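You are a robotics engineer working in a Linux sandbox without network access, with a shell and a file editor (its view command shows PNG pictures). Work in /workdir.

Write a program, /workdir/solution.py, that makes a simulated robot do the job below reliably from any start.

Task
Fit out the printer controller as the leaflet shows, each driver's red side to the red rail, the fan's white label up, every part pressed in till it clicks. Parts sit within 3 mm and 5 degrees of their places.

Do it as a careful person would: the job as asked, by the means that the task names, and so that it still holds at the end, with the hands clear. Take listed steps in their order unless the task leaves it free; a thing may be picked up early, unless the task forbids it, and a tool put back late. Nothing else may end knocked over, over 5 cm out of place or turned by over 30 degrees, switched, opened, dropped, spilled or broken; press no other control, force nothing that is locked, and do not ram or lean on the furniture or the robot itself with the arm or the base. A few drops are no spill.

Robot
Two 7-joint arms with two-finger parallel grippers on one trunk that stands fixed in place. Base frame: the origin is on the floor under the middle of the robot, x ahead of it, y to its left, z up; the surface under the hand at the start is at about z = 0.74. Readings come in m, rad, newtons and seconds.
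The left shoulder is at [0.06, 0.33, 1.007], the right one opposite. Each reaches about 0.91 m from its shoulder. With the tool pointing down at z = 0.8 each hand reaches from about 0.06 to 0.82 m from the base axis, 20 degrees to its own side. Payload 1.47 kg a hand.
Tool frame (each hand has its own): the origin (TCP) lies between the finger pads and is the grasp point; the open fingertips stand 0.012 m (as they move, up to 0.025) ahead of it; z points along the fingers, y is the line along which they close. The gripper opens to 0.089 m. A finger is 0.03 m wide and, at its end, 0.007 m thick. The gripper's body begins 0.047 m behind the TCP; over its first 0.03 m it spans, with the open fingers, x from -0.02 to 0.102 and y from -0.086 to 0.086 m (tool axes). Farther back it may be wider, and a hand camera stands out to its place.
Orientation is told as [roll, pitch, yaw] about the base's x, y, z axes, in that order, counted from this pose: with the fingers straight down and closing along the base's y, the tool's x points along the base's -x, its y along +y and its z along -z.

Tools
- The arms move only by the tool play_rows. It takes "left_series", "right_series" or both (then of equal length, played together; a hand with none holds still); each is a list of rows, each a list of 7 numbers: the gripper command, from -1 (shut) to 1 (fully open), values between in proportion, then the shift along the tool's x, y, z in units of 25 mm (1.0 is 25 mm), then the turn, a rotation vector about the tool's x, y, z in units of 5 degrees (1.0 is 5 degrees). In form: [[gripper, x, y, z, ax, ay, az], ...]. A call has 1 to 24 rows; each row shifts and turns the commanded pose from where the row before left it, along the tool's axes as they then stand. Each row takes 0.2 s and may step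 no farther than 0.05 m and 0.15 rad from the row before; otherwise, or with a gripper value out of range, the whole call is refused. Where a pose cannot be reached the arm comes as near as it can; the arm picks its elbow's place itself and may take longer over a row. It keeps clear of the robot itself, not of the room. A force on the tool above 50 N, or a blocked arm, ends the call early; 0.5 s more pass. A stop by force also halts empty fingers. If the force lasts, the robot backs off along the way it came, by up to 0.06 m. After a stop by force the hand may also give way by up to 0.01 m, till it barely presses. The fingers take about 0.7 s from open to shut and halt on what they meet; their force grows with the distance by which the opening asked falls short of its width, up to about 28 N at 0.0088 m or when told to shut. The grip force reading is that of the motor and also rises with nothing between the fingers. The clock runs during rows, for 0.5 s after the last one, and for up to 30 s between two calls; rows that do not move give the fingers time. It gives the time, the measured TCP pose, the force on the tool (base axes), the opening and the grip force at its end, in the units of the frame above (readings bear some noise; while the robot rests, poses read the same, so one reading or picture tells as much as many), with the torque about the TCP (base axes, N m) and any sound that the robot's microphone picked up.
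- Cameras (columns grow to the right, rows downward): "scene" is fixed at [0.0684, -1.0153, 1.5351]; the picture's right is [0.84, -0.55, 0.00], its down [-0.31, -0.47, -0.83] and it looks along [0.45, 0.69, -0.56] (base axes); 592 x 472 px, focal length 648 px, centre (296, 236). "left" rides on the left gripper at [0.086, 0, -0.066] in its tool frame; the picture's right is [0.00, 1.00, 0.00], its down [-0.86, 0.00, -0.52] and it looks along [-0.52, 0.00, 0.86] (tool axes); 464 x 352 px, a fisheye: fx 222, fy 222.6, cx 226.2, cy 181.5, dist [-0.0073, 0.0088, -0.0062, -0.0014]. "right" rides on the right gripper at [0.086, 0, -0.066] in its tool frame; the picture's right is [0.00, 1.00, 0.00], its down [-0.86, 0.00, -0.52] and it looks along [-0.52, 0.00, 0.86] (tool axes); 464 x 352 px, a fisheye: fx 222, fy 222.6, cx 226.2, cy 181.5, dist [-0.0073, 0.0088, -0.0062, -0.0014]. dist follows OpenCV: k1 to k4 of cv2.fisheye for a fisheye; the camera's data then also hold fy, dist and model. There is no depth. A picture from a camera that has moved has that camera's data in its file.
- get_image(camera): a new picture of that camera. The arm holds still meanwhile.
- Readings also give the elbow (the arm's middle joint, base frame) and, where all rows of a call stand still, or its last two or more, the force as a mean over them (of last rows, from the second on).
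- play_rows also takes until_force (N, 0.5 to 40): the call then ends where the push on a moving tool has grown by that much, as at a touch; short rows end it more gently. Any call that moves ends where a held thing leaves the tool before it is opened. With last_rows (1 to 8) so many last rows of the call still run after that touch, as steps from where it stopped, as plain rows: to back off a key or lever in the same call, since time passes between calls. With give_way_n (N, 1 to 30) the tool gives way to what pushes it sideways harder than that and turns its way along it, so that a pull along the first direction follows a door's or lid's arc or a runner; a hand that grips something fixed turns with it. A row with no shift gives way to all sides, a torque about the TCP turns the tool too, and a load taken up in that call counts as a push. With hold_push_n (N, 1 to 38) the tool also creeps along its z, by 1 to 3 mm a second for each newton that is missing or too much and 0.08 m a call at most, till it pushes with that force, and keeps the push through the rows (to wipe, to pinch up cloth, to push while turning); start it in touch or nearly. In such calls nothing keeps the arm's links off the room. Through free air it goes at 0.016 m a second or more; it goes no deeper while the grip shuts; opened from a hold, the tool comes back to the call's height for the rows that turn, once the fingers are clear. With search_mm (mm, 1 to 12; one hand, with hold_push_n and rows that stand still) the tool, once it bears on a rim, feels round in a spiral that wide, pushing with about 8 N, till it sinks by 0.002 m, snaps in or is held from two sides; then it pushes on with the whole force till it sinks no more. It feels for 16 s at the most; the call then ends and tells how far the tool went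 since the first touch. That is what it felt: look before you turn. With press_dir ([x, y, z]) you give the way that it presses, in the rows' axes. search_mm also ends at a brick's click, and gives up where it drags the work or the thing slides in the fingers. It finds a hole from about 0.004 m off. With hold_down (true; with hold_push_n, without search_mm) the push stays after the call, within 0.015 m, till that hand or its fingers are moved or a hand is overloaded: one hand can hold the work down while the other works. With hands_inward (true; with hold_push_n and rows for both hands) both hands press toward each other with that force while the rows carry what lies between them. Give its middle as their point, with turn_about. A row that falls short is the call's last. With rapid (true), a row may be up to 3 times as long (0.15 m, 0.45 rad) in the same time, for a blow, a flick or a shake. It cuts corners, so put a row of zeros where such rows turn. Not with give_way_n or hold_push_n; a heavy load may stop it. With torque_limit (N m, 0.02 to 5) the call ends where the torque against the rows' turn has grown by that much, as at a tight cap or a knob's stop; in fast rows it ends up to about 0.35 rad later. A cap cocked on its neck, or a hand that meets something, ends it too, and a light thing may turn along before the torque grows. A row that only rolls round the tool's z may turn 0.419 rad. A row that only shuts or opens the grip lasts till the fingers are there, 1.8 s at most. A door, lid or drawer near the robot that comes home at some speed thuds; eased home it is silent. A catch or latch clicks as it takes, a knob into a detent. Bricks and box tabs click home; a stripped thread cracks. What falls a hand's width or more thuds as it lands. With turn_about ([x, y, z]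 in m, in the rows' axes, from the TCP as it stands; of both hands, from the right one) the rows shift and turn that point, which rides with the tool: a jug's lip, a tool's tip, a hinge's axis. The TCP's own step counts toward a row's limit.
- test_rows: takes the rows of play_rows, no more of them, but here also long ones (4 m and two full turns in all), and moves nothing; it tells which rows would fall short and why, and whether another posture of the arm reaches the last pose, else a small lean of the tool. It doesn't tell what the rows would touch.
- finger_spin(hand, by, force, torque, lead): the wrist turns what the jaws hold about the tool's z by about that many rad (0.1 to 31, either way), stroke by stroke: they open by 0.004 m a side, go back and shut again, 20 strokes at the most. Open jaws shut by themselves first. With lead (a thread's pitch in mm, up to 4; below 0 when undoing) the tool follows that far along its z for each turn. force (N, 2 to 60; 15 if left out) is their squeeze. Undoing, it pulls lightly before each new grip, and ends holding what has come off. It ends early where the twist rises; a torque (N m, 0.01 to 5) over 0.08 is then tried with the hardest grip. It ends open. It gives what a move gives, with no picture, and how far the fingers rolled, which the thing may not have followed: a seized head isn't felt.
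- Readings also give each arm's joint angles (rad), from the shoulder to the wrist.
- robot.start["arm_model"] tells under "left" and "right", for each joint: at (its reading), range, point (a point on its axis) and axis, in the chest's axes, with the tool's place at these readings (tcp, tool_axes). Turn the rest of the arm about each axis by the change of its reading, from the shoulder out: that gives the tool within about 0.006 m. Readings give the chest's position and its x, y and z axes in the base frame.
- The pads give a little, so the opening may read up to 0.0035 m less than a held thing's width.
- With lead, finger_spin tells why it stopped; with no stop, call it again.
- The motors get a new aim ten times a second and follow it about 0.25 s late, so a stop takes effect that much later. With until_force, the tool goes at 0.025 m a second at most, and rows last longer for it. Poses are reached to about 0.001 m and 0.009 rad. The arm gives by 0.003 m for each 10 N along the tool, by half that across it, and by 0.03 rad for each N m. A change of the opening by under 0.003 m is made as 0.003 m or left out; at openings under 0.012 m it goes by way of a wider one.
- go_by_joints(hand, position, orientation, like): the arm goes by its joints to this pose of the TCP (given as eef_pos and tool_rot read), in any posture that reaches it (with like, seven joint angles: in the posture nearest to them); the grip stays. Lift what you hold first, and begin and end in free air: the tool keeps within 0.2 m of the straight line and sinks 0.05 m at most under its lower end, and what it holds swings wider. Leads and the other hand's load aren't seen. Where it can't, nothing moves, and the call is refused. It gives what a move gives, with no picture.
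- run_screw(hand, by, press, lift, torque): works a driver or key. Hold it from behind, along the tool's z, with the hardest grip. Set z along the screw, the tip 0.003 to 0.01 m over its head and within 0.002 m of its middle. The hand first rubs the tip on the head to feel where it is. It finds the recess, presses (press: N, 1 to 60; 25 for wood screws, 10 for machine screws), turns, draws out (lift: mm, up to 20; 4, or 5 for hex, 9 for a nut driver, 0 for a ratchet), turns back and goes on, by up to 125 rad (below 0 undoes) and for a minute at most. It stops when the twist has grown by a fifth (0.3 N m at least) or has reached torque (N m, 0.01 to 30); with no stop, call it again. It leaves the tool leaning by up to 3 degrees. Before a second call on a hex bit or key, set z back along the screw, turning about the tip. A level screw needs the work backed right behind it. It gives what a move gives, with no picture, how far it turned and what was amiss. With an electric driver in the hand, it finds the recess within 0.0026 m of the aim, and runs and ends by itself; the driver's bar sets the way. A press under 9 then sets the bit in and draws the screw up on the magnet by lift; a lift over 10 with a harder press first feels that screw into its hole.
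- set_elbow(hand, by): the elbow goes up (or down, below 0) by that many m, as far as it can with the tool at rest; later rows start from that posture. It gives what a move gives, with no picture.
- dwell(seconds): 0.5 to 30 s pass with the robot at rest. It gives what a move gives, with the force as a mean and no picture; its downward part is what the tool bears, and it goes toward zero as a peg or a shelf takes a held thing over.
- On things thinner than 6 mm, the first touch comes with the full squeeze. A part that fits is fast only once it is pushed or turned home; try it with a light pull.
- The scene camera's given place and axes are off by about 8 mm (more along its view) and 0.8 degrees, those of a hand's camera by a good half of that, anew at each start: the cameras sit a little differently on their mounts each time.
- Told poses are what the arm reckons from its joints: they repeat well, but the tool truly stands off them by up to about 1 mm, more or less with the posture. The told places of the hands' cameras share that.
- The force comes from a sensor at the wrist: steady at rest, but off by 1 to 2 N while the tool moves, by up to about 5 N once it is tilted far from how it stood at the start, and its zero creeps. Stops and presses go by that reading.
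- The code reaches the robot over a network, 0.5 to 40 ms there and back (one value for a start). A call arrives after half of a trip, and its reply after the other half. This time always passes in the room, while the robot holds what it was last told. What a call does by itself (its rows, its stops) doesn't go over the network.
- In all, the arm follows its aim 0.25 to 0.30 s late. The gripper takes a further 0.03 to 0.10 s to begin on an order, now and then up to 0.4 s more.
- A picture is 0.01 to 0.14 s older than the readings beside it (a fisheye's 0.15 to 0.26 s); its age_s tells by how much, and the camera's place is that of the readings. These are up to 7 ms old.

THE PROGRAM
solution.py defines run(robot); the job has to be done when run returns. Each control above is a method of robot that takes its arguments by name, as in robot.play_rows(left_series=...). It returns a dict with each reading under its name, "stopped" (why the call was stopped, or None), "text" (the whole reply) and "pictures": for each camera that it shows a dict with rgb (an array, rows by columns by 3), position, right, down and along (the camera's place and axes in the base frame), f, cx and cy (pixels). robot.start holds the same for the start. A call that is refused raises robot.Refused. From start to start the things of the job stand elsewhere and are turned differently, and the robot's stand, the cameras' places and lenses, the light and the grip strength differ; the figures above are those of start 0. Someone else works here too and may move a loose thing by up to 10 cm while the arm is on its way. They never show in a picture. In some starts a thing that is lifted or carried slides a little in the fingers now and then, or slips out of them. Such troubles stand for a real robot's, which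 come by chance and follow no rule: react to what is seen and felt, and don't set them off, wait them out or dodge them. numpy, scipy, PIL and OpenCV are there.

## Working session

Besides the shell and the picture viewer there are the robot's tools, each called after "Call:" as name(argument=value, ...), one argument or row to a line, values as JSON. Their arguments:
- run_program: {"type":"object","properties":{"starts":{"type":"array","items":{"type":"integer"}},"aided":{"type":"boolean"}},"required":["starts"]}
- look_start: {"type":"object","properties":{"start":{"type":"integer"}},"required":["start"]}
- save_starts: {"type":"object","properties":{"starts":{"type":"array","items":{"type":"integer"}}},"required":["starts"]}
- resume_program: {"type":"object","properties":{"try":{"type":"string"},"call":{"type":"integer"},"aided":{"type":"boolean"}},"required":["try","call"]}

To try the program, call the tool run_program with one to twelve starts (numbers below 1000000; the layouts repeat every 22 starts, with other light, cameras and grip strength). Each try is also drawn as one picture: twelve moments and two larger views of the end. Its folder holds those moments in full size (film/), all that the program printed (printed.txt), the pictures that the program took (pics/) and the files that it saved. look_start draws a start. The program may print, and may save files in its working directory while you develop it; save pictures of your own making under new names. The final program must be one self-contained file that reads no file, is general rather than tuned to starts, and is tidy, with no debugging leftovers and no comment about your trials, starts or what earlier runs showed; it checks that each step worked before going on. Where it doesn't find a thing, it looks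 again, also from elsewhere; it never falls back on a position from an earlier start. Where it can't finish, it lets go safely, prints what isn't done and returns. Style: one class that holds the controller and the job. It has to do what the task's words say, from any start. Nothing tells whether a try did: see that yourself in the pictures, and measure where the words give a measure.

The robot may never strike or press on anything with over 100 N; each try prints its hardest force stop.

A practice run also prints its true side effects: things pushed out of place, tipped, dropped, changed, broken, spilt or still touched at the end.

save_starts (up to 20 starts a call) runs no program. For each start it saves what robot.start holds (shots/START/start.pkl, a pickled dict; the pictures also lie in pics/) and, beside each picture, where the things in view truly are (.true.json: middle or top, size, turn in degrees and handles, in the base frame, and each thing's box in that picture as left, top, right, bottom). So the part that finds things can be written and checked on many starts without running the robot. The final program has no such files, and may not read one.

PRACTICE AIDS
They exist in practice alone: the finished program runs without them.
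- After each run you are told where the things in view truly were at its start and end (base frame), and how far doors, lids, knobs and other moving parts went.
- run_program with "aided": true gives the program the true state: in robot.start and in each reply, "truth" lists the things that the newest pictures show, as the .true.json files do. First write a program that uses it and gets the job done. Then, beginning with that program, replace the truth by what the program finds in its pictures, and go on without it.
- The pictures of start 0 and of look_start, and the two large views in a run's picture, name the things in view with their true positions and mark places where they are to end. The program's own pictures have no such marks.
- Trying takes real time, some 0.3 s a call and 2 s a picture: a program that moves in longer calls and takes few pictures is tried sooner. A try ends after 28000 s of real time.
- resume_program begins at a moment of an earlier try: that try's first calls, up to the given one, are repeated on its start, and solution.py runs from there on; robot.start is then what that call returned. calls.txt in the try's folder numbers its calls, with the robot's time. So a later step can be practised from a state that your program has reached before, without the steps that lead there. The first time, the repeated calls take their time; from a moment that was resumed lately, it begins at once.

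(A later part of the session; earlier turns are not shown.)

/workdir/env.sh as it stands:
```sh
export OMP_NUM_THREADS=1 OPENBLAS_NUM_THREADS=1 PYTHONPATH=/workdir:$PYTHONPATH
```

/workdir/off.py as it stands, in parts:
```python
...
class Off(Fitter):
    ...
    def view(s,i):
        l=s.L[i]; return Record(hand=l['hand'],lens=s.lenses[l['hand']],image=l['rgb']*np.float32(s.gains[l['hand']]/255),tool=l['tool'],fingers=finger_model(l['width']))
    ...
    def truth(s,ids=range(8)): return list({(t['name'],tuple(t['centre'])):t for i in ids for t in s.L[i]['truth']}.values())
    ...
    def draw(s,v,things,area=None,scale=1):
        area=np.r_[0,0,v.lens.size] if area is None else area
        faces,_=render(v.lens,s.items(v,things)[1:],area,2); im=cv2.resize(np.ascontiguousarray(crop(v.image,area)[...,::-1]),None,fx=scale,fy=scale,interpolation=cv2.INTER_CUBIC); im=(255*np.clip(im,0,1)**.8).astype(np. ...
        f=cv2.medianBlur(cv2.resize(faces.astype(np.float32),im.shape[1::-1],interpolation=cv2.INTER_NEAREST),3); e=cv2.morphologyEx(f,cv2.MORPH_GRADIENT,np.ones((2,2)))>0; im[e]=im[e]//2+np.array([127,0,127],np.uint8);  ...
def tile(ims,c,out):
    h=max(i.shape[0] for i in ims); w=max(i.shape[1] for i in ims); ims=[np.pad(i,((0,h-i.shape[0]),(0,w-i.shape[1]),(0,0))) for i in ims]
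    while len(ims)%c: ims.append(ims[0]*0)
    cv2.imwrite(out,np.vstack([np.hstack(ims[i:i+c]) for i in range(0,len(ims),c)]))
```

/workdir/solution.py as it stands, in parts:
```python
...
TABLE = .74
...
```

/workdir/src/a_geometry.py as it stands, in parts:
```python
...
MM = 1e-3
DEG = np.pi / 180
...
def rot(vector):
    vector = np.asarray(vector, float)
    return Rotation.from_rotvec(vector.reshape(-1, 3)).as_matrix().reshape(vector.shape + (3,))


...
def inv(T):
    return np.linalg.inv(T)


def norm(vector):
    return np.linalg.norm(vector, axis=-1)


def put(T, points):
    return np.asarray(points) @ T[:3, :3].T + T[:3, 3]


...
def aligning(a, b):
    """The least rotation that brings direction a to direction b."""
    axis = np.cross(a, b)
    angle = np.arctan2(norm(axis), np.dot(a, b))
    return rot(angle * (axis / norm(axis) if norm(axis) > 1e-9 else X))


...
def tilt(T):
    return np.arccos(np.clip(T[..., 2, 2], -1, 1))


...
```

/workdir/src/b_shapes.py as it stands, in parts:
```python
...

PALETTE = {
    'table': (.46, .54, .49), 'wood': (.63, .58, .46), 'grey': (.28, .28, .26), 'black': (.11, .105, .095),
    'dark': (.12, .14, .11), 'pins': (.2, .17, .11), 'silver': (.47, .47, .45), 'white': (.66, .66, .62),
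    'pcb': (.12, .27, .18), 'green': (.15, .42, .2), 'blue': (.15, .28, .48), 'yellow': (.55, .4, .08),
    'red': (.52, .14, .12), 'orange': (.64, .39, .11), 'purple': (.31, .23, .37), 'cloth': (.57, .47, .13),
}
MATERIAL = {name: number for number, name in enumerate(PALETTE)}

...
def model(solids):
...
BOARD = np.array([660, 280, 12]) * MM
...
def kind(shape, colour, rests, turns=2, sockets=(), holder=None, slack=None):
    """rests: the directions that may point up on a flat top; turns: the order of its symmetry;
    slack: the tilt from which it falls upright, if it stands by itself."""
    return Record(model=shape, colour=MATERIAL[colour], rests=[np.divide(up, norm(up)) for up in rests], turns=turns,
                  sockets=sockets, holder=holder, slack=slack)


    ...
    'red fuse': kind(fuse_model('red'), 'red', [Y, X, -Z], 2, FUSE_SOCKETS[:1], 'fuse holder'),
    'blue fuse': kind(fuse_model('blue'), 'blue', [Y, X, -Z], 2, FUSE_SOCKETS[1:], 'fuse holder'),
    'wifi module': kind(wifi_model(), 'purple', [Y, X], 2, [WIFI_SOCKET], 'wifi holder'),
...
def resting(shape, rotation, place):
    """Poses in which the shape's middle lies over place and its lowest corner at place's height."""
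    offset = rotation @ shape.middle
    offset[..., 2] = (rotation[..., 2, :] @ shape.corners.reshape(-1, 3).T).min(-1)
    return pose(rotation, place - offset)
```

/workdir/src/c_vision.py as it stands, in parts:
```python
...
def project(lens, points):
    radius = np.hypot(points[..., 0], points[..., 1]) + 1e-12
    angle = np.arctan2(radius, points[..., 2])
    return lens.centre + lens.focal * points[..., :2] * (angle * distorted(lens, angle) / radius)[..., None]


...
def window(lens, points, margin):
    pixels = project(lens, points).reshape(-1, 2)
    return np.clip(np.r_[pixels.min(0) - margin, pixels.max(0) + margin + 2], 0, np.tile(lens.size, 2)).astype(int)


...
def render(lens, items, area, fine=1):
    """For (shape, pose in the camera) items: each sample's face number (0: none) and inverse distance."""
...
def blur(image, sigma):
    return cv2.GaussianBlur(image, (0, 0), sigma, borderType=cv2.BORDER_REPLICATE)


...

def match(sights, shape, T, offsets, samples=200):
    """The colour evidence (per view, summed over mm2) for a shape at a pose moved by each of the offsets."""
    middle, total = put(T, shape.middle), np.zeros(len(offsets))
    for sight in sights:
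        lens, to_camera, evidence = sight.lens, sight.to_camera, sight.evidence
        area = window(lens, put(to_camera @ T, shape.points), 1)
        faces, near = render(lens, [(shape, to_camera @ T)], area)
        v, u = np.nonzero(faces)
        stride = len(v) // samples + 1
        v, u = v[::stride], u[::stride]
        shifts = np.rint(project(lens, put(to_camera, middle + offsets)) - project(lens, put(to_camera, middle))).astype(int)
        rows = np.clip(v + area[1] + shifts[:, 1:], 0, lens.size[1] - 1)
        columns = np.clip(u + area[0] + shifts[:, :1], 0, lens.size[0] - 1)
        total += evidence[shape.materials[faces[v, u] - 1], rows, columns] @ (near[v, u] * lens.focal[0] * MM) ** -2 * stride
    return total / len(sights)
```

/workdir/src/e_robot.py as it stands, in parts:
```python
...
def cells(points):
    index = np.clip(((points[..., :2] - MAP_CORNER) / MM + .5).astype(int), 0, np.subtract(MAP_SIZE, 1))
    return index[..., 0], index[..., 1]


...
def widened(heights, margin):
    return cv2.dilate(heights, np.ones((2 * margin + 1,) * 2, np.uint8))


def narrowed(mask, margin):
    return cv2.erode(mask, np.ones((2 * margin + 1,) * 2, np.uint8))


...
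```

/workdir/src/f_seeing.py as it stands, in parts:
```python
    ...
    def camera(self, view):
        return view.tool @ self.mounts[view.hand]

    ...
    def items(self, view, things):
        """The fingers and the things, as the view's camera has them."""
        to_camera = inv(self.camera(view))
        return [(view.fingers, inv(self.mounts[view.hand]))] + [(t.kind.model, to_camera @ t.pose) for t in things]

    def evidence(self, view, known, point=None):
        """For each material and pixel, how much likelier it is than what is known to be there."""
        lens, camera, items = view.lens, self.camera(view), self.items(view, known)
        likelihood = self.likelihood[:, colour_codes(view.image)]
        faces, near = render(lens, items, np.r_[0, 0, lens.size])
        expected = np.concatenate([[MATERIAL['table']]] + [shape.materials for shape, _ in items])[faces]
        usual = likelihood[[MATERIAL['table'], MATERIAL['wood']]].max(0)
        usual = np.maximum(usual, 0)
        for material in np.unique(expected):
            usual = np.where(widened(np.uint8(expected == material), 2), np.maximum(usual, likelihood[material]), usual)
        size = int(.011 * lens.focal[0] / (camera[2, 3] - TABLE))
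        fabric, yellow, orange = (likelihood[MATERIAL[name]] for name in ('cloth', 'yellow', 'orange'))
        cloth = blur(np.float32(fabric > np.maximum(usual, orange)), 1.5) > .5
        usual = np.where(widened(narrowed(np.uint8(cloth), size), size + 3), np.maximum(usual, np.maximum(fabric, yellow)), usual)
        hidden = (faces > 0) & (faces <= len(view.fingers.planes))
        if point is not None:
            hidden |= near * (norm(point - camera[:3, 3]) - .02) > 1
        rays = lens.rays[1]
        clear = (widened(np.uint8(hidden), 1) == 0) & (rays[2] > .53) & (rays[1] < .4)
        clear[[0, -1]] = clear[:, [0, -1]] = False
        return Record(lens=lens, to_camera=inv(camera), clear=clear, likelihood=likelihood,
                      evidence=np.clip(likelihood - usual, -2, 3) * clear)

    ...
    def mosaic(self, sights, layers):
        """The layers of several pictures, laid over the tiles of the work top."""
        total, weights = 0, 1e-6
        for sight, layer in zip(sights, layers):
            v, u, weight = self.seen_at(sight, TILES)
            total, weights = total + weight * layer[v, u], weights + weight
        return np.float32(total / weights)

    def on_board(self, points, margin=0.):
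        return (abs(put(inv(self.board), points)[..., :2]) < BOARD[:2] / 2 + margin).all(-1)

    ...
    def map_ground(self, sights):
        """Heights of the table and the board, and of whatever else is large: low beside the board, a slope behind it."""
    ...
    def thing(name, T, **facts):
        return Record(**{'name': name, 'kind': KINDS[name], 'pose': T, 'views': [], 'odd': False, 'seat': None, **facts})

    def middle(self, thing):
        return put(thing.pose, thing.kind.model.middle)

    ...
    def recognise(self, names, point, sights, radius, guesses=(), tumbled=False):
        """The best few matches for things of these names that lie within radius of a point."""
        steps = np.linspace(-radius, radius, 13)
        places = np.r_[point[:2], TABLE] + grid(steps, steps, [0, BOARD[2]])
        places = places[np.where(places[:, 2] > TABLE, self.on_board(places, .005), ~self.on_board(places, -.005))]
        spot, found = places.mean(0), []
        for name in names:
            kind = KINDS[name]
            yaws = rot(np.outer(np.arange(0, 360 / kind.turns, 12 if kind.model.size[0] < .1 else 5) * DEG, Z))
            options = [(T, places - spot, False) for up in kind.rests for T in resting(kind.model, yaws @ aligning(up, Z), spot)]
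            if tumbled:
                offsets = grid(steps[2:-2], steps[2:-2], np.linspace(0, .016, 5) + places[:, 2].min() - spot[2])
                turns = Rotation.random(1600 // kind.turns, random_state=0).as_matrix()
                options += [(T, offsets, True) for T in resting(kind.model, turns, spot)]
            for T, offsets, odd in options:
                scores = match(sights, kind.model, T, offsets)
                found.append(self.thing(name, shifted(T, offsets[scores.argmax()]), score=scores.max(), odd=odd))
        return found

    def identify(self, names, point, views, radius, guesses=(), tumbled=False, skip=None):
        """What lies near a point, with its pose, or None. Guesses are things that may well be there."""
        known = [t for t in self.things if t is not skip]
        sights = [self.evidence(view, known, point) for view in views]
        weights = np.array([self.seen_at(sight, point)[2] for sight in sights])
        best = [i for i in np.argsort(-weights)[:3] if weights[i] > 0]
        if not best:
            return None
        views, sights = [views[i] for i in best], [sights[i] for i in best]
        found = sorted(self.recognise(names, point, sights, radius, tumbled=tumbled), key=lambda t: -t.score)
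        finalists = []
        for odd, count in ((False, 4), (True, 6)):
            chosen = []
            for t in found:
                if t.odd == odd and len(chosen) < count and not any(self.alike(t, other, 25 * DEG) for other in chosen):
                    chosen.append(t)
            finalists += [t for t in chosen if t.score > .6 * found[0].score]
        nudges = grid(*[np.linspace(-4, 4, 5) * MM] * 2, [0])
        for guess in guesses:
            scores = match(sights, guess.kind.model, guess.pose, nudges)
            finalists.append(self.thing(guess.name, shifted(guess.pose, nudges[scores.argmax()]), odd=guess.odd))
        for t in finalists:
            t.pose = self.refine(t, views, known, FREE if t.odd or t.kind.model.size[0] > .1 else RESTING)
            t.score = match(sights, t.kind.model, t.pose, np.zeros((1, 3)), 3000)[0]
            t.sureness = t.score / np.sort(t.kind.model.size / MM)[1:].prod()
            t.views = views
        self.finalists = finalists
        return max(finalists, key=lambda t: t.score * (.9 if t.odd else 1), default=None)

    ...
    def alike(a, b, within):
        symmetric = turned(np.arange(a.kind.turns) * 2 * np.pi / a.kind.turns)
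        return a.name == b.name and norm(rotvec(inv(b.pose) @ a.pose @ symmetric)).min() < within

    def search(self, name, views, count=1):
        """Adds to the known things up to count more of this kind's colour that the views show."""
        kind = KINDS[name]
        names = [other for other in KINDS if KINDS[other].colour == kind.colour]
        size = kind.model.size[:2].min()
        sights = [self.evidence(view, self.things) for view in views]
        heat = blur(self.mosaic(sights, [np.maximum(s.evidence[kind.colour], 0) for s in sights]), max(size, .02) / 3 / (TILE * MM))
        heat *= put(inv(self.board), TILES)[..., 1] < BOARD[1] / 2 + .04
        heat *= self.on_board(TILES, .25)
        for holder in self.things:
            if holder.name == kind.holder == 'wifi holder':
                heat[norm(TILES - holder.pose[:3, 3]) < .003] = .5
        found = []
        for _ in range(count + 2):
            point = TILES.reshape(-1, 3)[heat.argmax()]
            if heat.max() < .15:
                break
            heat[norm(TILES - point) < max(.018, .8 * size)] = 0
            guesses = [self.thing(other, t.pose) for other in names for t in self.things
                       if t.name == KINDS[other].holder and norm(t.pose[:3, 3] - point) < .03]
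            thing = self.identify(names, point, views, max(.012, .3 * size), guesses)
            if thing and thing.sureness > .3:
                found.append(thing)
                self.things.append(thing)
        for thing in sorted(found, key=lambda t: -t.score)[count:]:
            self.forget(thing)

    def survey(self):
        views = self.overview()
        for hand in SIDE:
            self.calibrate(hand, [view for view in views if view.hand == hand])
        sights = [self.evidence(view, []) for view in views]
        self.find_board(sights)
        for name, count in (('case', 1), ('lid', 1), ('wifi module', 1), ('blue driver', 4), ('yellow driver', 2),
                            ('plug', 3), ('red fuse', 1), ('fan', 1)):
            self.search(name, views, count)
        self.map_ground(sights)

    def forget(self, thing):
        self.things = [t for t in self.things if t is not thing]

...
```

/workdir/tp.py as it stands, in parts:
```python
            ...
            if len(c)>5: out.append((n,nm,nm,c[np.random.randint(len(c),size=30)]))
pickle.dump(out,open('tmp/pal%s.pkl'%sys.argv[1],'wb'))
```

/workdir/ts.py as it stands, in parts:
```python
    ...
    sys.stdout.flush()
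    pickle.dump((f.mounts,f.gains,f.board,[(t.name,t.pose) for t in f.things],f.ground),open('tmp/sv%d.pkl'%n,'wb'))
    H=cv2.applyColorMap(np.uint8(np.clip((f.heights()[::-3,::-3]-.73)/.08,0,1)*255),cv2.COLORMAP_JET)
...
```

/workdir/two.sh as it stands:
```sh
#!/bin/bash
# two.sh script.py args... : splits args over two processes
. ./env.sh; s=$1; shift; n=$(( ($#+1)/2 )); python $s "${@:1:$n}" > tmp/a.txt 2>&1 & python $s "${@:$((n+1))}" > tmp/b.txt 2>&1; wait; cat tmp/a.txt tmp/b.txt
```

```bash
cd /workdir && . ./env.sh && cat > tc.py <<'E'
# close-view identification test + colour statistics
from off import *
NM={'driver module':['blue driver','yellow driver'],'terminal plug':['plug'],'flat fuse':['red fuse','blue fuse'],'wifi module':['wifi module'],'lid fan':['fan']}
out=[]
for n in map(int,sys.argv[1:]):
    f=Off(n); f.mounts,f.gains,f.board,th,f.ground=pickle.load(open('tmp/sv%d.pkl'%n,'rb')); tr=f.truth()
    known=[f.thing(a,b) for a,b in th]; known=[t for t in known if 'holder' in t.name or min(norm(k['centre']-f.middle(t)) for k in tr)<.012]
    tags=[]
    for l in f.L[8:]:
        if l['tag'] not in tags: tags.append(l['tag'])
    res=[]; ims=[]
    for tag in tags:
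        if tag[0] not in NM: continue
        ids=[i for i,l in enumerate(f.L) if l['tag']==tag]; V=[f.view(i) for i in ids]
        k=min([k for k in f.L[ids[-1]]['truth'] if k['name']==tag[0]],key=lambda k:norm(np.subtract(k['centre'],tag[1])))
        if norm(np.subtract(k['centre'],tag[1]))>.003: continue
        p=np.array(tag[1])+np.r_[np.random.uniform(-.004,.004,2),0]
        f.things=[t for t in known if 'holder' in t.name or norm(f.middle(t)-tag[1])>.012]
        g=[f.thing(tag[0],h.pose) for h in f.things if h.name=='wifi holder' and tag[0]=='wifi module']
        t0=time.time(); t=f.identify(NM[tag[0]],p,V,.012,g); dt=time.time()-t0
        e=(f.middle(t)-k['centre'])*1e3; sc=sorted([x.score for x in f.finalists if not f.alike(x,t,.2)])[::-1]
        res.append('%s%s %.1f t%d/%d s%.1f m%.2f'%('\n   !! ' if norm(e)>2 or abs(tilt(t.pose)/DEG-k['tilt'])>4 else '',t.name,norm(e),tilt(t.pose)/DEG,k['tilt'],t.sureness,sc[0]/t.score if sc else 0))
        for v in V:
            c=project(v.lens,put(inv(f.camera(v)),f.middle(t))).astype(int); ims.append(f.draw(v,[t],np.clip(np.r_[c-32,c+32],0,np.tile(v.lens.size,2)),3))
            it=f.items(v,[t]); faces,_=render(v.lens,it,np.r_[0,0,v.lens.size]); mats=np.r_[-1,-np.ones(len(it[0][0].materials)),t.kind.model.materials][faces]
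            for m in np.unique(mats[mats>=0]):
                kk=(narrowed(np.uint8(mats==m),1)>0)
                if kk.sum()>4 and norm(e)<2: c=v.image[kk]; out.append((n,t.name,list(PALETTE)[int(m)],c[np.random.randint(len(c),size=30)]))
    print(n,'%.1fs'%dt,', '.join(res),flush=True); tile(ims,8,'tmp/c%d.png'%n)
pickle.dump(out,open('tmp/pal%s.pkl'%sys.argv[1],'wb'))
E
./two.sh tc.py $(seq 110 121); cat > pal.py <<'E'
import pickle,numpy as np
np.set_printoptions(suppress=True,linewidth=190,precision=2)
o=pickle.load(open('tmp/pal110.pkl','rb'))+pickle.load(open('tmp/pal116.pkl','rb'))
for k in sorted(set((a[1],a[2]) for a in o)):
    c=np.vstack([a[3] for a in o if (a[1],a[2])==k]); c=c[np.argsort(c.sum(1))]; n=len(c)
    print(k,n,*[np.median(c[int(n*p):int(n*(p+.08))+1],0) for p in (.05,.25,.46,.7,.9)])
E
python pal.py
```

```text
110 0.3s wifi module 1.1 t0/0 s0.5 m0.00, 
   !! blue fuse 6.5 t89/90 s1.5 m0.74, red fuse 0.5 t89/90 s1.8 m0.68, fan 1.2 t0/0 s2.0 m0.85, blue driver 1.4 t102/103 s2.2 m0.71, yellow driver 0.9 t102/103 s2.1 m0.71, 
   !! plug 2.8 t89/90 s1.9 m0.93, blue driver 0.7 t102/103 s2.2 m0.76, blue driver 0.7 t102/103 s1.6 m0.74, yellow driver 0.4 t102/103 s2.5 m0.72, plug 0.8 t89/90 s2.3 m0.75, plug 0.9 t179/180 s2.1 m0.91
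111 0.3s 
   !! red fuse 2.6 t90/90 s1.7 m0.91, wifi module 1.3 t0/0 s0.5 m0.00, blue fuse 0.8 t89/90 s1.9 m0.78, yellow driver 1.5 t102/103 s2.2 m0.70, blue driver 1.3 t102/103 s1.9 m0.62, 
   !! fan 2.0 t0/0 s1.9 m0.78, blue driver 1.3 t102/103 s1.6 m0.62, plug 1.4 t89/90 s2.6 m0.72, yellow driver 2.0 t102/103 s1.8 m0.68, plug 1.4 t89/90 s2.4 m0.74, blue driver 1.2 t102/103 s2.0 m0.68, 
   !! plug 4.7 t179/90 s1.9 m0.97
112 0.4s 
   !! red fuse 6.3 t89/90 s1.4 m0.77, wifi module 1.0 t0/0 s0.4 m0.00, blue fuse 0.9 t90/90 s1.9 m0.78, fan 0.8 t0/0 s1.9 m0.82, plug 1.9 t89/90 s1.6 m0.97, yellow driver 0.2 t102/103 s1.8 m0.62, blue driver 0.1 t102/103 s1.8 m0.66, yellow driver 0.3 t102/103 s1.8 m0.66, 
   !! plug 3.2 t89/90 s1.5 m0.97, blue driver 0.4 t102/103 s0.7 m0.00, blue driver 1.5 t102/103 s1.4 m0.73, plug 1.1 t90/90 s2.8 m0.68
113 0.8s 
   !! wifi module 2.1 t0/0 s0.2 m0.00, blue fuse 0.9 t90/90 s1.7 m0.84, blue driver 1.2 t102/103 s1.2 m0.60, red fuse 1.2 t89/90 s1.8 m0.81, fan 1.5 t0/0 s1.7 m0.79, yellow driver 0.5 t102/103 s2.4 m0.70, plug 0.5 t90/90 s2.2 m0.73, plug 1.4 t90/90 s1.8 m0.99, blue driver 0.7 t102/103 s1.7 m0.62, plug 0.9 t90/90 s1.8 m1.00, blue driver 0.8 t102/103 s1.4 m0.62, yellow driver 1.2 t102/103 s1.5 m0.70
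114 0.8s blue fuse 1.0 t89/90 s1.7 m0.78, wifi module 1.2 t0/0 s0.3 m0.00, yellow driver 0.3 t102/103 s0.9 m0.59, red fuse 0.6 t89/90 s2.0 m0.67, fan 0.2 t0/0 s1.2 m0.85, 
   !! plug 3.7 t90/90 s2.4 m0.91, blue driver 1.4 t102/103 s1.6 m0.72, plug 0.8 t89/90 s2.2 m0.71, blue driver 1.4 t102/103 s1.6 m0.63, plug 1.4 t89/90 s2.2 m0.75, yellow driver 0.6 t102/103 s2.3 m0.67, blue driver 1.1 t102/103 s1.8 m0.70
115 0.7s wifi module 0.9 t0/0 s0.3 m0.00, blue driver 0.3 t102/103 s1.2 m0.76, red fuse 0.9 t90/90 s1.9 m0.80, blue fuse 0.7 t89/90 s1.9 m0.77, fan 0.3 t0/0 s1.9 m0.81, plug 0.5 t89/90 s2.5 m0.82, plug 0.6 t89/90 s2.3 m0.71, blue driver 0.5 t102/103 s2.0 m0.72, blue driver 0.8 t102/103 s1.1 m0.65, plug 0.6 t89/90 s2.6 m0.75, yellow driver 0.7 t102/103 s1.5 m0.73
116 0.3s blue fuse 0.9 t89/90 s1.6 m0.84, 
   !! red fuse 6.4 t90/90 s1.5 m0.66, wifi module 0.9 t0/0 s0.3 m0.00, yellow driver 0.4 t102/103 s1.5 m0.63, fan 0.6 t0/0 s1.5 m0.82, yellow driver 0.6 t102/103 s1.4 m0.70, plug 0.4 t90/90 s2.7 m0.74, blue driver 0.7 t102/103 s1.4 m0.75, 
   !! plug 2.6 t89/90 s1.8 m1.00, blue driver 0.6 t102/103 s1.8 m0.72, blue driver 0.8 t102/103 s2.1 m0.00, plug 1.0 t89/90 s2.6 m0.75
117 0.7s blue fuse 1.3 t90/90 s1.7 m0.61, wifi module 1.6 t0/0 s0.1 m0.00, red fuse 0.9 t90/90 s1.9 m0.00, fan 0.3 t0/0 s1.8 m0.79, 
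   !! yellow driver 3.5 t179/145 s0.1 m0.94, blue driver 1.4 t102/103 s0.7 m0.00, plug 1.4 t90/90 s1.4 m0.94, plug 0.6 t89/90 s2.1 m0.74, yellow driver 0.6 t102/103 s1.5 m0.74, plug 0.9 t89/90 s2.1 m0.80, blue driver 1.3 t102/103 s1.6 m0.66
118 0.7s wifi module 1.0 t0/0 s0.4 m0.00, blue fuse 0.7 t89/90 s2.0 m0.81, yellow driver 0.4 t102/103 s2.4 m0.67, fan 0.6 t0/0 s2.0 m0.80, 
   !! red fuse 6.6 t89/90 s1.4 m0.64, plug 0.6 t90/90 s2.4 m0.71, blue driver 0.8 t102/103 s1.6 m0.70, yellow driver 0.8 t102/103 s2.1 m0.70, 
   !! plug 2.9 t89/90 s2.0 m0.99, plug 0.3 t89/90 s2.5 m0.78, blue driver 0.6 t102/103 s1.7 m0.71, blue driver 0.8 t102/103 s2.2 m0.70
119 0.8s wifi module 1.7 t0/0 s0.3 m0.00, 
   !! blue fuse 6.5 t89/90 s1.4 m0.80, fan 0.9 t0/0 s1.5 m0.98, plug 0.9 t89/90 s2.1 m0.75, blue driver 0.4 t102/103 s1.8 m0.69, plug 1.0 t89/90 s2.2 m0.84, yellow driver 1.2 t102/103 s1.9 m0.72, red fuse 1.3 t90/90 s2.1 m0.87, plug 1.6 t90/90 s1.5 m0.98, blue driver 0.8 t102/103 s1.4 m0.65, blue driver 1.4 t102/103 s1.7 m0.73
120 0.3s 
   !! wifi module 2.0 t0/0 s0.2 m0.00, blue fuse 0.7 t90/90 s1.6 m0.86, 
   !! blue driver 2.9 t102/103 s1.1 m0.00, red fuse 2.0 t89/90 s1.8 m0.65, fan 1.5 t0/0 s1.6 m0.80, yellow driver 1.3 t102/103 s1.7 m0.73, blue driver 1.7 t102/103 s1.9 m0.68, yellow driver 2.0 t102/103 s1.8 m0.68, blue driver 1.6 t102/103 s1.7 m0.76, plug 1.9 t90/90 s2.4 m0.73, plug 2.0 t89/90 s1.9 m0.76, 
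   !! plug 3.2 t89/90 s1.6 m0.97
121 0.4s wifi module 1.2 t0/0 s0.3 m0.00, red fuse 0.7 t89/90 s2.0 m0.77, blue driver 0.8 t102/103 s1.6 m0.72, yellow driver 0.9 t102/103 s1.9 m0.65, 
   !! blue fuse 2.5 t90/90 s1.4 m0.86, fan 1.0 t0/0 s1.7 m0.82, blue driver 0.9 t102/103 s2.0 m0.66, yellow driver 0.5 t102/103 s2.3 m0.74, plug 1.8 t90/90 s2.6 m0.88, plug 1.5 t89/90 s2.0 m0.99, blue driver 1.7 t102/103 s1.9 m0.69, plug 1.2 t89/90 s2.8 m0.78
('blue driver', 'black') 1980 [0.1  0.1  0.09] [0.13 0.13 0.12] [0.15 0.15 0.15] [0.2  0.2  0.19] [0.29 0.3  0.3 ]
('blue driver', 'blue') 2040 [0.1  0.21 0.41] [0.12 0.29 0.56] [0.15 0.34 0.62] [0.18 0.37 0.68] [0.28 0.45 0.72]
('blue driver', 'pins') 2040 [0.12 0.11 0.07] [0.18 0.16 0.1 ] [0.24 0.21 0.13] [0.32 0.28 0.18] [0.47 0.42 0.28]
('blue driver', 'red') 60 [0.43 0.14 0.13] [0.52 0.15 0.13] [0.54 0.17 0.14] [0.52 0.19 0.17] [0.54 0.21 0.19]
('blue fuse', 'blue') 540 [0.14 0.29 0.47] [0.15 0.33 0.57] [0.17 0.37 0.62] [0.2  0.41 0.7 ] [0.25 0.45 0.71]
('blue fuse', 'silver') 540 [0.32 0.32 0.31] [0.37 0.39 0.38] [0.41 0.42 0.42] [0.47 0.49 0.5 ] [0.74 0.8  0.8 ]
('fan', 'black') 660 [0.02 0.02 0.02] [0.06 0.06 0.05] [0.13 0.13 0.12] [0.2  0.2  0.19] [0.33 0.32 0.3 ]
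('fan', 'white') 660 [0.6  0.62 0.59] [0.68 0.69 0.67] [0.73 0.75 0.73] [0.77 0.79 0.77] [0.82 0.85 0.83]
('plug', 'dark') 1680 [0.1  0.15 0.1 ] [0.15 0.19 0.15] [0.21 0.26 0.22] [0.23 0.5  0.31] [0.37 0.62 0.45]
('plug', 'green') 1740 [0.15 0.37 0.18] [0.19 0.5  0.27] [0.21 0.55 0.31] [0.25 0.59 0.35] [0.32 0.63 0.4 ]
('red fuse', 'red') 480 [0.54 0.14 0.11] [0.61 0.16 0.15] [0.64 0.18 0.16] [0.66 0.2  0.18] [0.77 0.22 0.19]
('red fuse', 'silver') 480 [0.34 0.35 0.34] [0.37 0.38 0.38] [0.41 0.4  0.4 ] [0.47 0.48 0.47] [0.63 0.66 0.68]
('wifi module', 'black') 600 [0.1  0.08 0.07] [0.13 0.12 0.1 ] [0.15 0.14 0.14] [0.2  0.19 0.19] [0.27 0.28 0.27]
('wifi module', 'purple') 600 [0.22 0.14 0.23] [0.27 0.19 0.31] [0.34 0.25 0.4 ] [0.42 0.33 0.52] [0.5  0.4  0.62]
('wifi module', 'silver') 600 [0.32 0.3  0.25] [0.39 0.38 0.32] [0.44 0.43 0.37] [0.59 0.58 0.53] [0.74 0.74 0.74]
('yellow driver', 'black') 1260 [0.09 0.08 0.07] [0.13 0.12 0.1 ] [0.15 0.14 0.13] [0.2  0.19 0.18] [0.29 0.29 0.27]
('yellow driver', 'pins') 1260 [0.1  0.1  0.07] [0.16 0.14 0.1 ] [0.22 0.19 0.12] [0.29 0.25 0.16] [0.42 0.38 0.25]
('yellow driver', 'yellow') 1260 [0.49 0.38 0.08] [0.56 0.46 0.12] [0.63 0.51 0.13] [0.68 0.56 0.17] [0.73 0.63 0.25]
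```

View /workdir/tmp/c112.png

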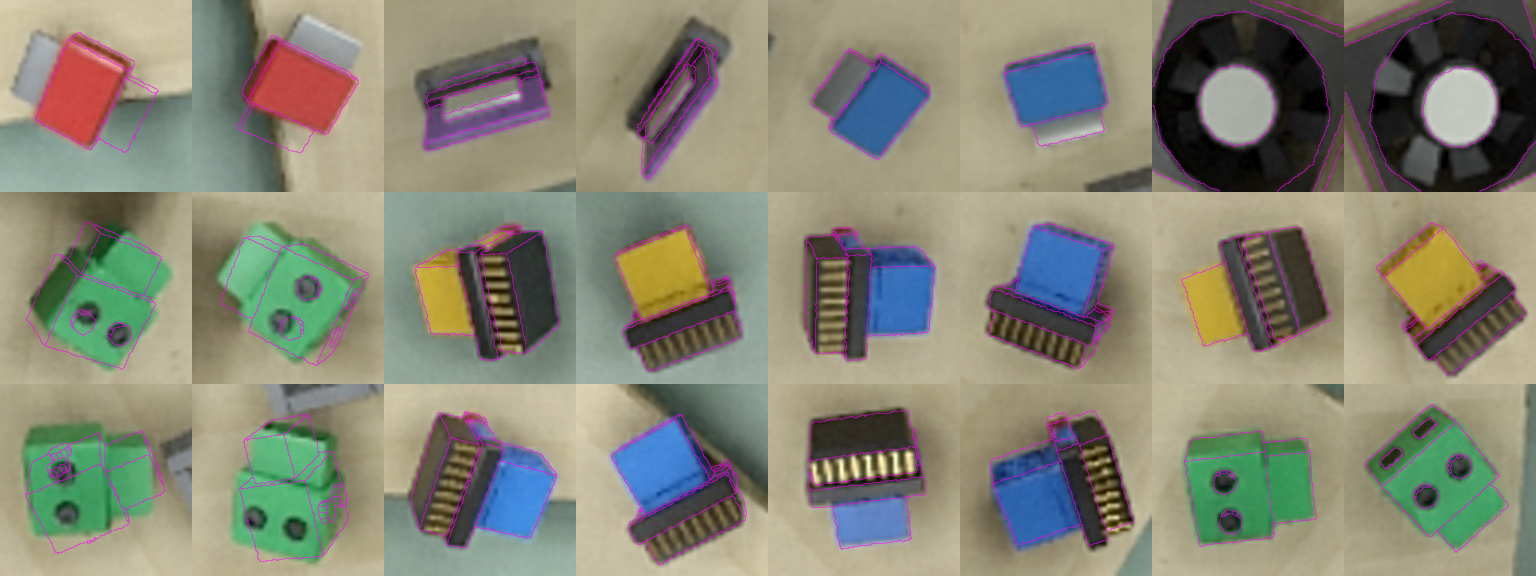

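```bash
cd /workdir && . ./env.sh && python - <<'E'
s=open('src/b_shapes.py').read()
a=s.index("PALETTE = {"); b=s.index("MATERIAL =")
s=s[:a]+"""PALETTE = {
    'table': (.46, .54, .49), 'wood': (.63, .58, .46), 'grey': (.28, .28, .26), 'black': (.13, .13, .12),
    'dark': (.15, .19, .15), 'pins': (.24, .21, .13), 'silver': (.43, .44, .43), 'white': (.66, .66, .62),
    'pcb': (.12, .27, .18), 'green': (.19, .51, .28), 'blue': (.16, .34, .6), 'yellow': (.6, .49, .13),
    'red': (.58, .17, .14), 'orange': (.64, .39, .11), 'purple': (.34, .25, .4),
}
"""+s[b:]
open('src/b_shapes.py','w').write(s)
s=open('src/c_vision.py').read()
a=s.index("def match(")
s=s[:a]+'''def match(sights, shape, T, offsets, samples=200):
    """The colour evidence for a shape at a pose moved by each of the offsets, and the area (mm2) it is summed over."""
    middle, total, seen = put(T, shape.middle), np.zeros(len(offsets)), 1
    for sight in sights:
        lens, to_camera, evidence = sight.lens, sight.to_camera, sight.evidence
        area = window(lens, put(to_camera @ T, shape.points), 1)
        faces, near = render(lens, [(shape, to_camera @ T)], area)
        v, u = np.nonzero(faces)
        stride = len(v) // samples + 1
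        v, u = v[::stride], u[::stride]
        shifts = np.rint(project(lens, put(to_camera, middle + offsets)) - project(lens, put(to_camera, middle))).astype(int)
        rows = np.clip(v + area[1] + shifts[:, 1:], 0, lens.size[1] - 1)
        columns = np.clip(u + area[0] + shifts[:, :1], 0, lens.size[0] - 1)
        areas = (near[v, u] * lens.focal[0] * MM) ** -2 * stride / len(sights)
        total += evidence[shape.materials[faces[v, u] - 1], rows, columns] @ areas
        seen += sight.clear[v + area[1], u + area[0]] @ areas
    return total, seen
'''
open('src/c_vision.py','w').write(s)
s=open('src/f_seeing.py').read()
a=s.index("        fabric, yellow, orange ="); b=s.index("        hidden = (faces > 0)")
s=s[:a]+"""        yellow, orange = likelihood[[MATERIAL['yellow'], MATERIAL['orange']]]
        cloth = narrowed(np.uint8(blur(np.float32(yellow > np.maximum(usual, orange)), 1.5) > .5), size)
        usual = np.where(widened(cloth, size + 3), np.maximum(usual, yellow), usual)
"""+s[b:]
s=s.replace("""            yaws = rot(np.outer(np.arange(0, 360 / kind.turns, 12 if kind.model.size[0] < .1 else 5) * DEG, Z))
            options = [(T, places - spot, False) for up in kind.rests for T in resting(kind.model, yaws @ aligning(up, Z), spot)]
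""","""            options = []
            for up in kind.rests:
                yaws = np.arange(0, 360 / kind.turns ** abs(up[2]), 12 if kind.model.size[0] < .1 else 5) * DEG
                options += [(T, places - spot, False) for T in resting(kind.model, rot(np.outer(yaws, Z)) @ aligning(up, Z), spot)]
""")
s=s.replace("scores = match(sights, kind.model, T, offsets)","scores = match(sights, kind.model, T, offsets)[0]")
s=s.replace("scores = match(sights, guess.kind.model, guess.pose, nudges)","scores = match(sights, guess.kind.model, guess.pose, nudges)[0]")
s=s.replace("""            t.score = match(sights, t.kind.model, t.pose, np.zeros((1, 3)), 3000)[0]
            t.sureness = t.score / np.sort(t.kind.model.size / MM)[1:].prod()
            t.views = views
""","""            (t.score,), area = match(sights, t.kind.model, t.pose, np.zeros((1, 3)), 3000)
            t.sureness, t.views = t.score / area, views
""")
a=s.index("        heat = blur(self.mosaic(sights, [np.maximum(s.evidence"); b=s.index("        for holder in self.things:")
s=s[:a]+"""        layers = [np.maximum(s.evidence[kind.colour], 0) * (s.likelihood[kind.colour] > s.likelihood.max(0) - 1) for s in sights]
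        heat = blur(self.mosaic(sights, layers), max(size, .02) / 3 / (TILE * MM))
        heat *= (put(inv(self.board), TILES)[..., 1] < BOARD[1] / 2 + .04) & self.on_board(TILES, .25)
        if size < .1:
            heat *= widened(self.ground, 6)[cells(TILES)] < TABLE + .02
"""+s[b:]
a=s.index("        for name, count in (('case', 1)"); b=s.index("    def forget")
s=s[:a]+"""        self.search('case', views)
        self.search('lid', views)
        self.map_ground(sights)
        for name, count in (('plug', 3), ('blue driver', 4), ('yellow driver', 2), ('red fuse', 1), ('wifi module', 1), ('fan', 1)):
            self.search(name, views, count)

"""+s[b:]
open('src/f_seeing.py','w').write(s)
E
./two.sh ts.py $(seq 110 121); ./two.sh tc.py $(seq 110 121) | grep -o '!![^,]*'
```

```text
110 22s board [-0.86 -1.78] 0.0 [0.78 0.83 0.86] [0.91 0.92 0.93]
   case 1/1.8, lid 1/2.0, plug 0/1.5, plug 1/2.4, plug 1/1.5, blue f 1/1.4, blue d 1/1.3, blue d 2/1.4, blue d 1/1.6, yellow 1/1.4, yellow 2/0.7, red fu 1/0.5
   MISSING ['wifi module']
   !! fan 739/1.5 t0 vs t90 at [-592. -399.    8.]
111 22s board [-1.48  0.43] 0.2 [1.1  1.13 1.12] [1.05 1.08 1.04]
   case 2/1.9, lid 6/1.8, plug 4/1.8, plug 3/2.5, plug 2/2.0, blue d 2/1.6, blue f 2/1.3, blue d 2/1.2, blue d 1/1.6, yellow 3/1.5, yellow 3/1.2, fan 2/1.5
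   MISSING ['red fuse', 'wifi module']
112 24s board [0.64 0.47] -0.2 [0.95 0.98 0.94] [1.14 1.14 1.12]
   case 2/1.6, lid 1/2.3, plug 2/1.9, plug 1/2.2, plug 1/2.0, blue d 2/1.5, blue f 1/1.7, blue d 1/1.7, blue d 0/1.5, yellow 1/1.5, yellow 1/1.3, red fu 1/1.8, wifi m 1/1.0
   !! fan 625/1.4 t0 vs t89 at [ 510. -401.    8.]
113 24s board [-0.45  0.57] 0.1 [0.9  0.95 0.9 ] [1.25 1.3  1.28]
   case 2/1.7, lid 1/2.4, plug 2/2.1, plug 2/1.9, plug 2/1.9, blue d 2/1.7, blue f 1/1.6, blue d 3/1.5, blue d 2/1.2, yellow 2/1.7, yellow 2/1.1, red fu 1/1.7, wifi m 1/0.6, fan 1/1.8
114 24s board [ 1.05 -0.01] -0.0 [0.86 0.84 0.8 ] [0.83 0.85 0.83]
   case 1/1.5, lid 1/1.9, plug 4/2.3, plug 1/2.1, plug 1/1.7, blue f 6/1.3, blue d 1/1.2, blue d 1/1.0, blue d 1/1.3, yellow 1/1.4, yellow 1/0.8, red fu 1/1.9, wifi m 1/0.5, fan 1/1.3
115 24s board [0.75 1.62] 0.1 [0.84 0.88 0.85] [1.07 1.12 1.13]
   case 1/1.8, lid 3/2.4, plug 1/2.1, plug 2/1.9, plug 2/1.9, blue d 1/1.3, blue f 1/1.8, blue d 1/1.6, blue d 1/1.5, yellow 2/1.5, yellow 1/1.4, red fu 2/1.6, wifi m 1/0.8, fan 1/1.8
116 23s board [0.91 0.11] 0.5 [0.88 0.98 1.01] [0.87 0.98 1.05]
   case 1/1.7, lid 1/2.2, plug 2/1.8, plug 2/1.9, plug 2/1.4, blue f 1/1.2, blue d 2/1.0, blue d 2/1.4, blue d 1/1.2, yellow 1/1.1, yellow 2/1.1, red fu 1/1.4, fan 1/1.4
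   MISSING ['wifi module']
117 23s board [ 0.53 -0.69] -0.1 [0.91 1.04 1.09] [1.06 1.13 1.21]
   case 1/1.7, lid 2/2.4, plug 1/1.7, plug 0/1.5, plug 1/1.7, blue f 1/1.4, blue d 1/1.1, blue d 0/1.4, blue d 1/1.8, yellow 1/1.0, red fu 1/1.4, wifi m 1/0.4, fan 0/1.5
   MISSING ['yellow driver']
118 24s board [ 0.83 -0.69] 0.3 [0.99 1.07 1.11] [0.9  0.98 1.05]
   case 1/1.7, lid 2/1.9, plug 1/1.5, plug 3/1.8, blue f 1/1.9, blue d 2/1.1, blue d 2/1.8, blue d 3/1.5, yellow 2/1.3, yellow 2/1.1, red fu 1/1.6, wifi m 2/0.6, fan 1/1.3
   !! plug 7/2.0 t90 vs t179 at [ 284. -103.   11.]
119 24s board [ 0.11 -0.01] 0.0 [0.95 1.09 1.15] [1.11 1.14 1.2 ]
   case 2/1.6, lid 2/2.1, plug 1/1.8, plug 1/1.5, plug 1/1.1, blue d 1/1.5, blue f 2/1.2, blue d 2/1.6, blue d 1/1.3, yellow 1/1.4, yellow 1/1.1, red fu 1/1.5, fan 1/1.3
   MISSING ['wifi module']
120 24s board [ 0.53 -0.69] 0.1 [1.   1.07 1.04] [1.09 1.17 1.19]
   case 4/1.2, lid 1/2.0, plug 3/1.9, plug 2/1.6, plug 2/1.8, blue f 1/1.8, blue d 2/1.0, blue d 2/1.2, blue d 1/1.0, yellow 2/1.1, yellow 1/1.2, red fu 2/1.4, fan 2/1.3
   MISSING ['wifi module']
121 22s board [-0.17 -1.77] 0.1 [1.   0.98 0.95] [0.89 0.94 0.96]
   case 1/1.9, lid 2/2.0, plug 2/1.8, plug 1/1.5, plug 2/1.8, blue d 1/1.6, blue f 1/1.6, blue d 2/1.2, blue d 1/1.5, yellow 2/2.2, yellow 1/1.4, red fu 1/1.3, wifi m 1/1.0, fan 1/1.6
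!! red fuse 2.5 t90/90 s1.9 m0.71
!! fan 2.1 t0/0 s1.9 m0.78
!! plug 2.1 t90/90 s2.7 m0.90
!! wifi module 2.1 t0/0 s0.8 m0.00
!! plug 3.6 t90/90 s2.5 m0.87
!! yellow driver 7.0 t102/145 s0.1 m0.00
!! wifi module 2.0 t0/0 s0.8 m0.00
!! blue driver 3.0 t102/103 s1.6 m0.57
!! red fuse 2.0 t89/90 s2.0 m0.66
!! plug 2.4 t90/90 s2.5 m0.74
```

```bash
cd /workdir && cat exp6.py exp7.py | head -220; grep -n "def press" -A28 lib2.py | head -80
```

```text
def run(robot):
    b=C(robot); h='left'; S=np.array([.37,.24,.7405]); FL=twist([0,0,0,0,0,np.pi])
    try:
        b.move('right',aim([0.4,-0.4,1.05],0)); b.grip_(h,45)
        mc=case(CASE); WC=pose(rot([0,0,-np.pi/2]),[.549,-.04,.7625])
        def two(m,W,ys,d=.135,tag=''):
            V=[]
            for y in ys: b.look(h,put(W,(m.lo+m.hi)/2),d,y,15,tag); V.append((b.log[-1],toolT(b.log[-1])@MT[h]))
            return b.fitw(V,m,W)
        def insert(m,G,sock,yaw,mode,w,base=None,mb=mc):
            WB=WC if base is None else base
            k=near([WB@sock@inv(G),WB@sock@FL@inv(G)],yaw); F=inv(WB)@k
            b.go(h,pose(k[:3,:3],[k[0,3],k[1,3],max(k[2,3]+.03,b.T(h)[2,3])])); b.go(h,dz(k,.02)); v=b.view(h,'hover'); W=b.T(h)@G
            b.fitw([v],m,W,prior=(1e6,30),sig=(1.5,1,1,.7,.7,.7),others=[(mb,WB)]); WB=flat(b.fitw([v],mb,WB,others=[(m,W)],sig=(2,1.5,1,1,.7,.7)))
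            T=WB@F; b.go(h,dz(T,.012)); print('goal',T[:3,3].round(4),mm(inv(dz(T,.012))@b.T(h))); b.press(h,mode); b.grip_(h,w+8); b.say(h,'open')
            if mode=='joints': b.jup(h,.02)
            else: b.do(h,'up25',[[b.grip[h],0,0,-1,0,0,0]])
            b.go(h,dz(T,.06)); b.pic(h,'after'); return WB
        print('fuse'); m=fuse(FUSE); W=two(m,rest(m,(0,-1,0),D(-20),(.428,.007),.74),(60,150),tag='fuse')
        if W[1,2]>0: W=two(m,rest(m,(0,1,0),D(-20),(.428,.007),.74),(60,150),tag='fuse')
        if W[2,1]<0: W=W@FL
        c=put(W,[0,0,.012]); y0=np.degrees(np.arctan2(W[1,2],W[0,2]))%360; print('yaw',y0)
        T=aim([c[0],c[1],.7412+tipz(19)*1e-3],y0); b.go(h,dz(T,.04)); b.grip_(h,30); b.go(h,T); b.pic(h,'pre'); b.grip_(h,0); G=inv(b.T(h))@W; b.go(h,dz(T,.06)); b.pic(h,'held')
        T=aim(S+[0,0,.001+tipz(19)*1e-3],75); b.move(h,aim(dz(T,.08)[:3,3],(y0+75)/2)); b.go(h,dz(T,.04)); b.go(h,T); W=b.T(h)@G; b.grip_(h,30); b.go(h,dz(T,.03)); V=[b.view(h,'spot')]
        s,c=np.sin(D(58)),np.cos(D(58)); e=np.array([0,s,-c]); d=-np.array([0,c,s]); g=grasp(np.cross(d,e),d,np.array([0,-2.4,13.5])+15*e,19)
        b.go(h,dz(W@g,.03)); V.append(b.view(h,'spot')); W=b.fitw(V,m,W); hd=W[:3,2]*[1,1,0]; hd/=np.linalg.norm(hd); W=pose(np.c_[np.cross([0,0,1],hd),[0,0,1],hd],[W[0,3],W[1,3],.7429]); T=W@g
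        b.go(h,dz(T,.006)); b.move(h,dz(T,-.004),step=.002,until_force=2); b.say(h,'touch'); print(mm(inv(T)@b.T(h))); b.pic(h,'pre'); b.grip_(h,0); G=inv(b.T(h))@W; b.go(h,dz(T,.07)); v=b.view(h,'held'); b.fitw([v],m,b.T(h)@G,prior=(1e6,30))
        mh=holder(dict(w=15.9,l=3.3,wall=3.2,h=8,b=.8)); WH=pose(rot([0,0,np.pi/2]),[.504,.145,.7525])
        b.go(h,aim([.42,.2,.86],40)); WH=flat(two(mh,WH,(60,0),.16,'holder')); T=WH@pose(t=[0,0,.004])@inv(G); print('yaw',yawof(T))
        b.go(h,dz(T,.04)); b.go(h,dz(T,.01)); b.pic(h,'hover'); b.move(h,dz(T,-.001),step=.002,until_force=3); b.say(h,'in holder'); print(mm(inv(T)@b.T(h))); b.pic(h,'down'); b.grip_(h,28); b.say(h,'open'); b.pic(h,'released'); b.go(h,dz(T,.05))
        W=WH@pose(t=[0,0,.001]); T=near([W@grasp((0,k,0),(0,0,-1),(0,0,10.5),5) for k in(1,-1)],90); b.go(h,dz(T,.03)); b.grip_(h,16); v=b.view(h,'stand'); b.fitw([v],m,W,others=[(mh,WH)])
        b.go(h,T); b.pic(h,'pre'); b.grip_(h,0); G=inv(b.T(h))@W; b.move(h,dz(T,.01),step=.002,until_force=30); b.say(h,'pull'); b.go(h,dz(T,.08))
        WC=insert(m,G,pose(t=[.024,-.029,0]),90,'joints',5)
        print('wifi'); m=wifi(WIFI); b.go(h,aim([.5,.15,.87],90)); W=flat(two(m,pose(rot([0,0,-np.pi/2]),[.504,.195,.7528]),(10,70),.15,'wifi')); m=wifi(WIFI,False)
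        T=near([W@grasp((0,k,0),(0,0,-1),(0,0,13.5),5) for k in(1,-1)],90); b.go(h,dz(T,.04)); b.grip_(h,16); b.go(h,T); b.pic(h,'pre'); b.grip_(h,0); G=inv(b.T(h))@W
        for k in(.003,.006,.01): b.move(h,dz(T,k),step=.002,until_force=30); b.say(h,'pull')
        b.go(h,dz(T,.08)); WC=insert(m,G,pose(t=[.052,-.003,0]),90,'steps',5)
        print('lid'); m=lid(LID); b.go(h,aim([.58,.1,.9],90)); b.grip_(h,65); W=flat(two(m,pose(rot([0,0,D(28)]),[.643,.157,.7578]),(90,30),.19,'lid'))
        T=near([W@grasp((0,k,0),(0,0,-1),(0,0,29.5),47) for k in(1,-1)],30); b.go(h,dz(T,.03)); b.go(h,T); b.grip_(h,0); G=inv(b.T(h))@W; b.go(h,dz(T,.07)); b.still(h,3); b.say(h,'lid weight'); b.pic('scene','lid')
        WC=insert(m,G,pose(t=[0,0,.0099]),90,'steps',47); WL=WC@pose(t=[0,0,.0099]); WL=flat(b.fitw([b.view(h,'lid on')],m,WL))
        print('fan'); mf=fan(FAN); b.move(h,aim([0.4,0.35,1.0],30)); h='right'; b.move(h,aim([.6,-.15,.9],-30)); b.grip_(h,55); W=flat(two(mf,pose(rot([0,0,D(-19)]),[.684,-.103,.7528]),(-80,-20),.15,'fan'))
        T=near([W@grasp((0,k,0),(0,0,-1),(0,0,11.5),40) for k in(1,-1)],-20); b.go(h,dz(T,.03)); b.go(h,T); b.grip_(h,0); G=inv(b.T(h))@W; b.go(h,dz(T,.1))
        insert(mf,G,pose(t=[0,0,.028]),-90,'joints',40,WL,m)
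    finally: b.save()
def run(robot):
    b=C(robot); h='right'; MT[h]=np.array(M0)
    try:
        b.move('left',aim([0.4,0.35,1.05],0)); b.grip_(h,20); mc=case(CASE); W=np.array(W0)
        b.look(h,W[:3,3],.18,-60,15,'case'); W=b.fitw([(b.log[-1],toolT(b.log[-1])@MT[h])],mc,W); print(W.round(3))
        T=near([W@grasp((0,k,0),(0,0,-1),(0,-53,1.2),2) for k in(1,-1)],-20); b.go(h,dz(T,.04)); b.grip_(h,13); b.go(h,dz(T,.012)); b.move(h,T,step=.002,until_force=4); b.say(h,'down'); b.grip_(h,0); G=inv(b.T(h))@W
        b.go(h,dz(T,.04)); b.still(h,3); b.say(h,'weight'); print(b.last['right_wrist_torque']); v=b.view(h,'carried'); b.fitw([v],mc,b.T(h)@G,sig=(5,5,4,4,3,3,2,2,1.5,1,.7)); b.pic('scene')
        T=pose(rot([0,0,D(-90)]),[.385,-.05,.751])@inv(G); b.go(h,dz(T,.05)); b.still(h,3); v=b.view(h,'carried'); b.fitw([v],mc,b.T(h)@G,sig=(5,5,4,4,3,3,2,2,1.5,1,.7)); b.go(h,dz(T,.02)); b.move(h,dz(T,-.002),step=.002,until_force=6); b.say(h,'set'); print(mm(inv(T)@b.T(h))); b.grip_(h,13); b.jup(h,.03)
        b.go(h,aim([.4,-.3,1.0],-30))
    finally: b.save()
M0= [[0.002548, -0.85581, -0.517284, 0.09175], [0.999975, -0.00123, 0.006961, 0.000636], [-0.006594, -0.517289, 0.855786, -0.062488], [0.0, 0.0, 0.0, 1.0]]
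W0= [[0.931408, 0.348618, -0.104615, 0.506898], [-0.350428, 0.936589, 0.001156, -0.08791], [0.098384, 0.035584, 0.994512, 0.758395], [0.0, 0.0, 0.0, 1.0]]
24:    def press(s,h,mode):
25-        g=s.grip[h]; Z=[[g,0,0,0,0,0,0]]; s.do(h,'touch',[[g,0,0,.08,0,0,0]]*8,until_force=5)
26-        for f in(10,18,27,37):
27-            s.do(h,'hold%d'%f,Z*6,hold_push_n=f,give_way_n=1.5)
28-            if s.last.get('heard'): break
29-        if mode=='steps':
30-            for k in(.66,.35,.12): s.do(h,'ease',Z*4,hold_push_n=max(1,f*k),give_way_n=1)
31-    def jup(s,h,d):
32-        s.last=s.r.go_by_joints(hand=h,position=list(np.add(s.last[h+'_eef_pos'],[0,0,d])),orientation=s.last[h+'_tool_rot'],like=s.last[h+'_joint angles']); s.say(h,'jup')
33-        s.do(h,'up25',[[s.grip[h],0,0,-1,0,0,0]])
34-def yawof(T): return np.degrees(np.arctan2(T[0,1]*-1,T[1,1]))
35-def flat(W): return pose(rot([0,0,np.arctan2(W[1,0],W[0,0])]),W[:3,3])
36-def near(Ts,yaw): return min(Ts,key=lambda T:abs((yawof(T)-yaw+180)%360-180))
```

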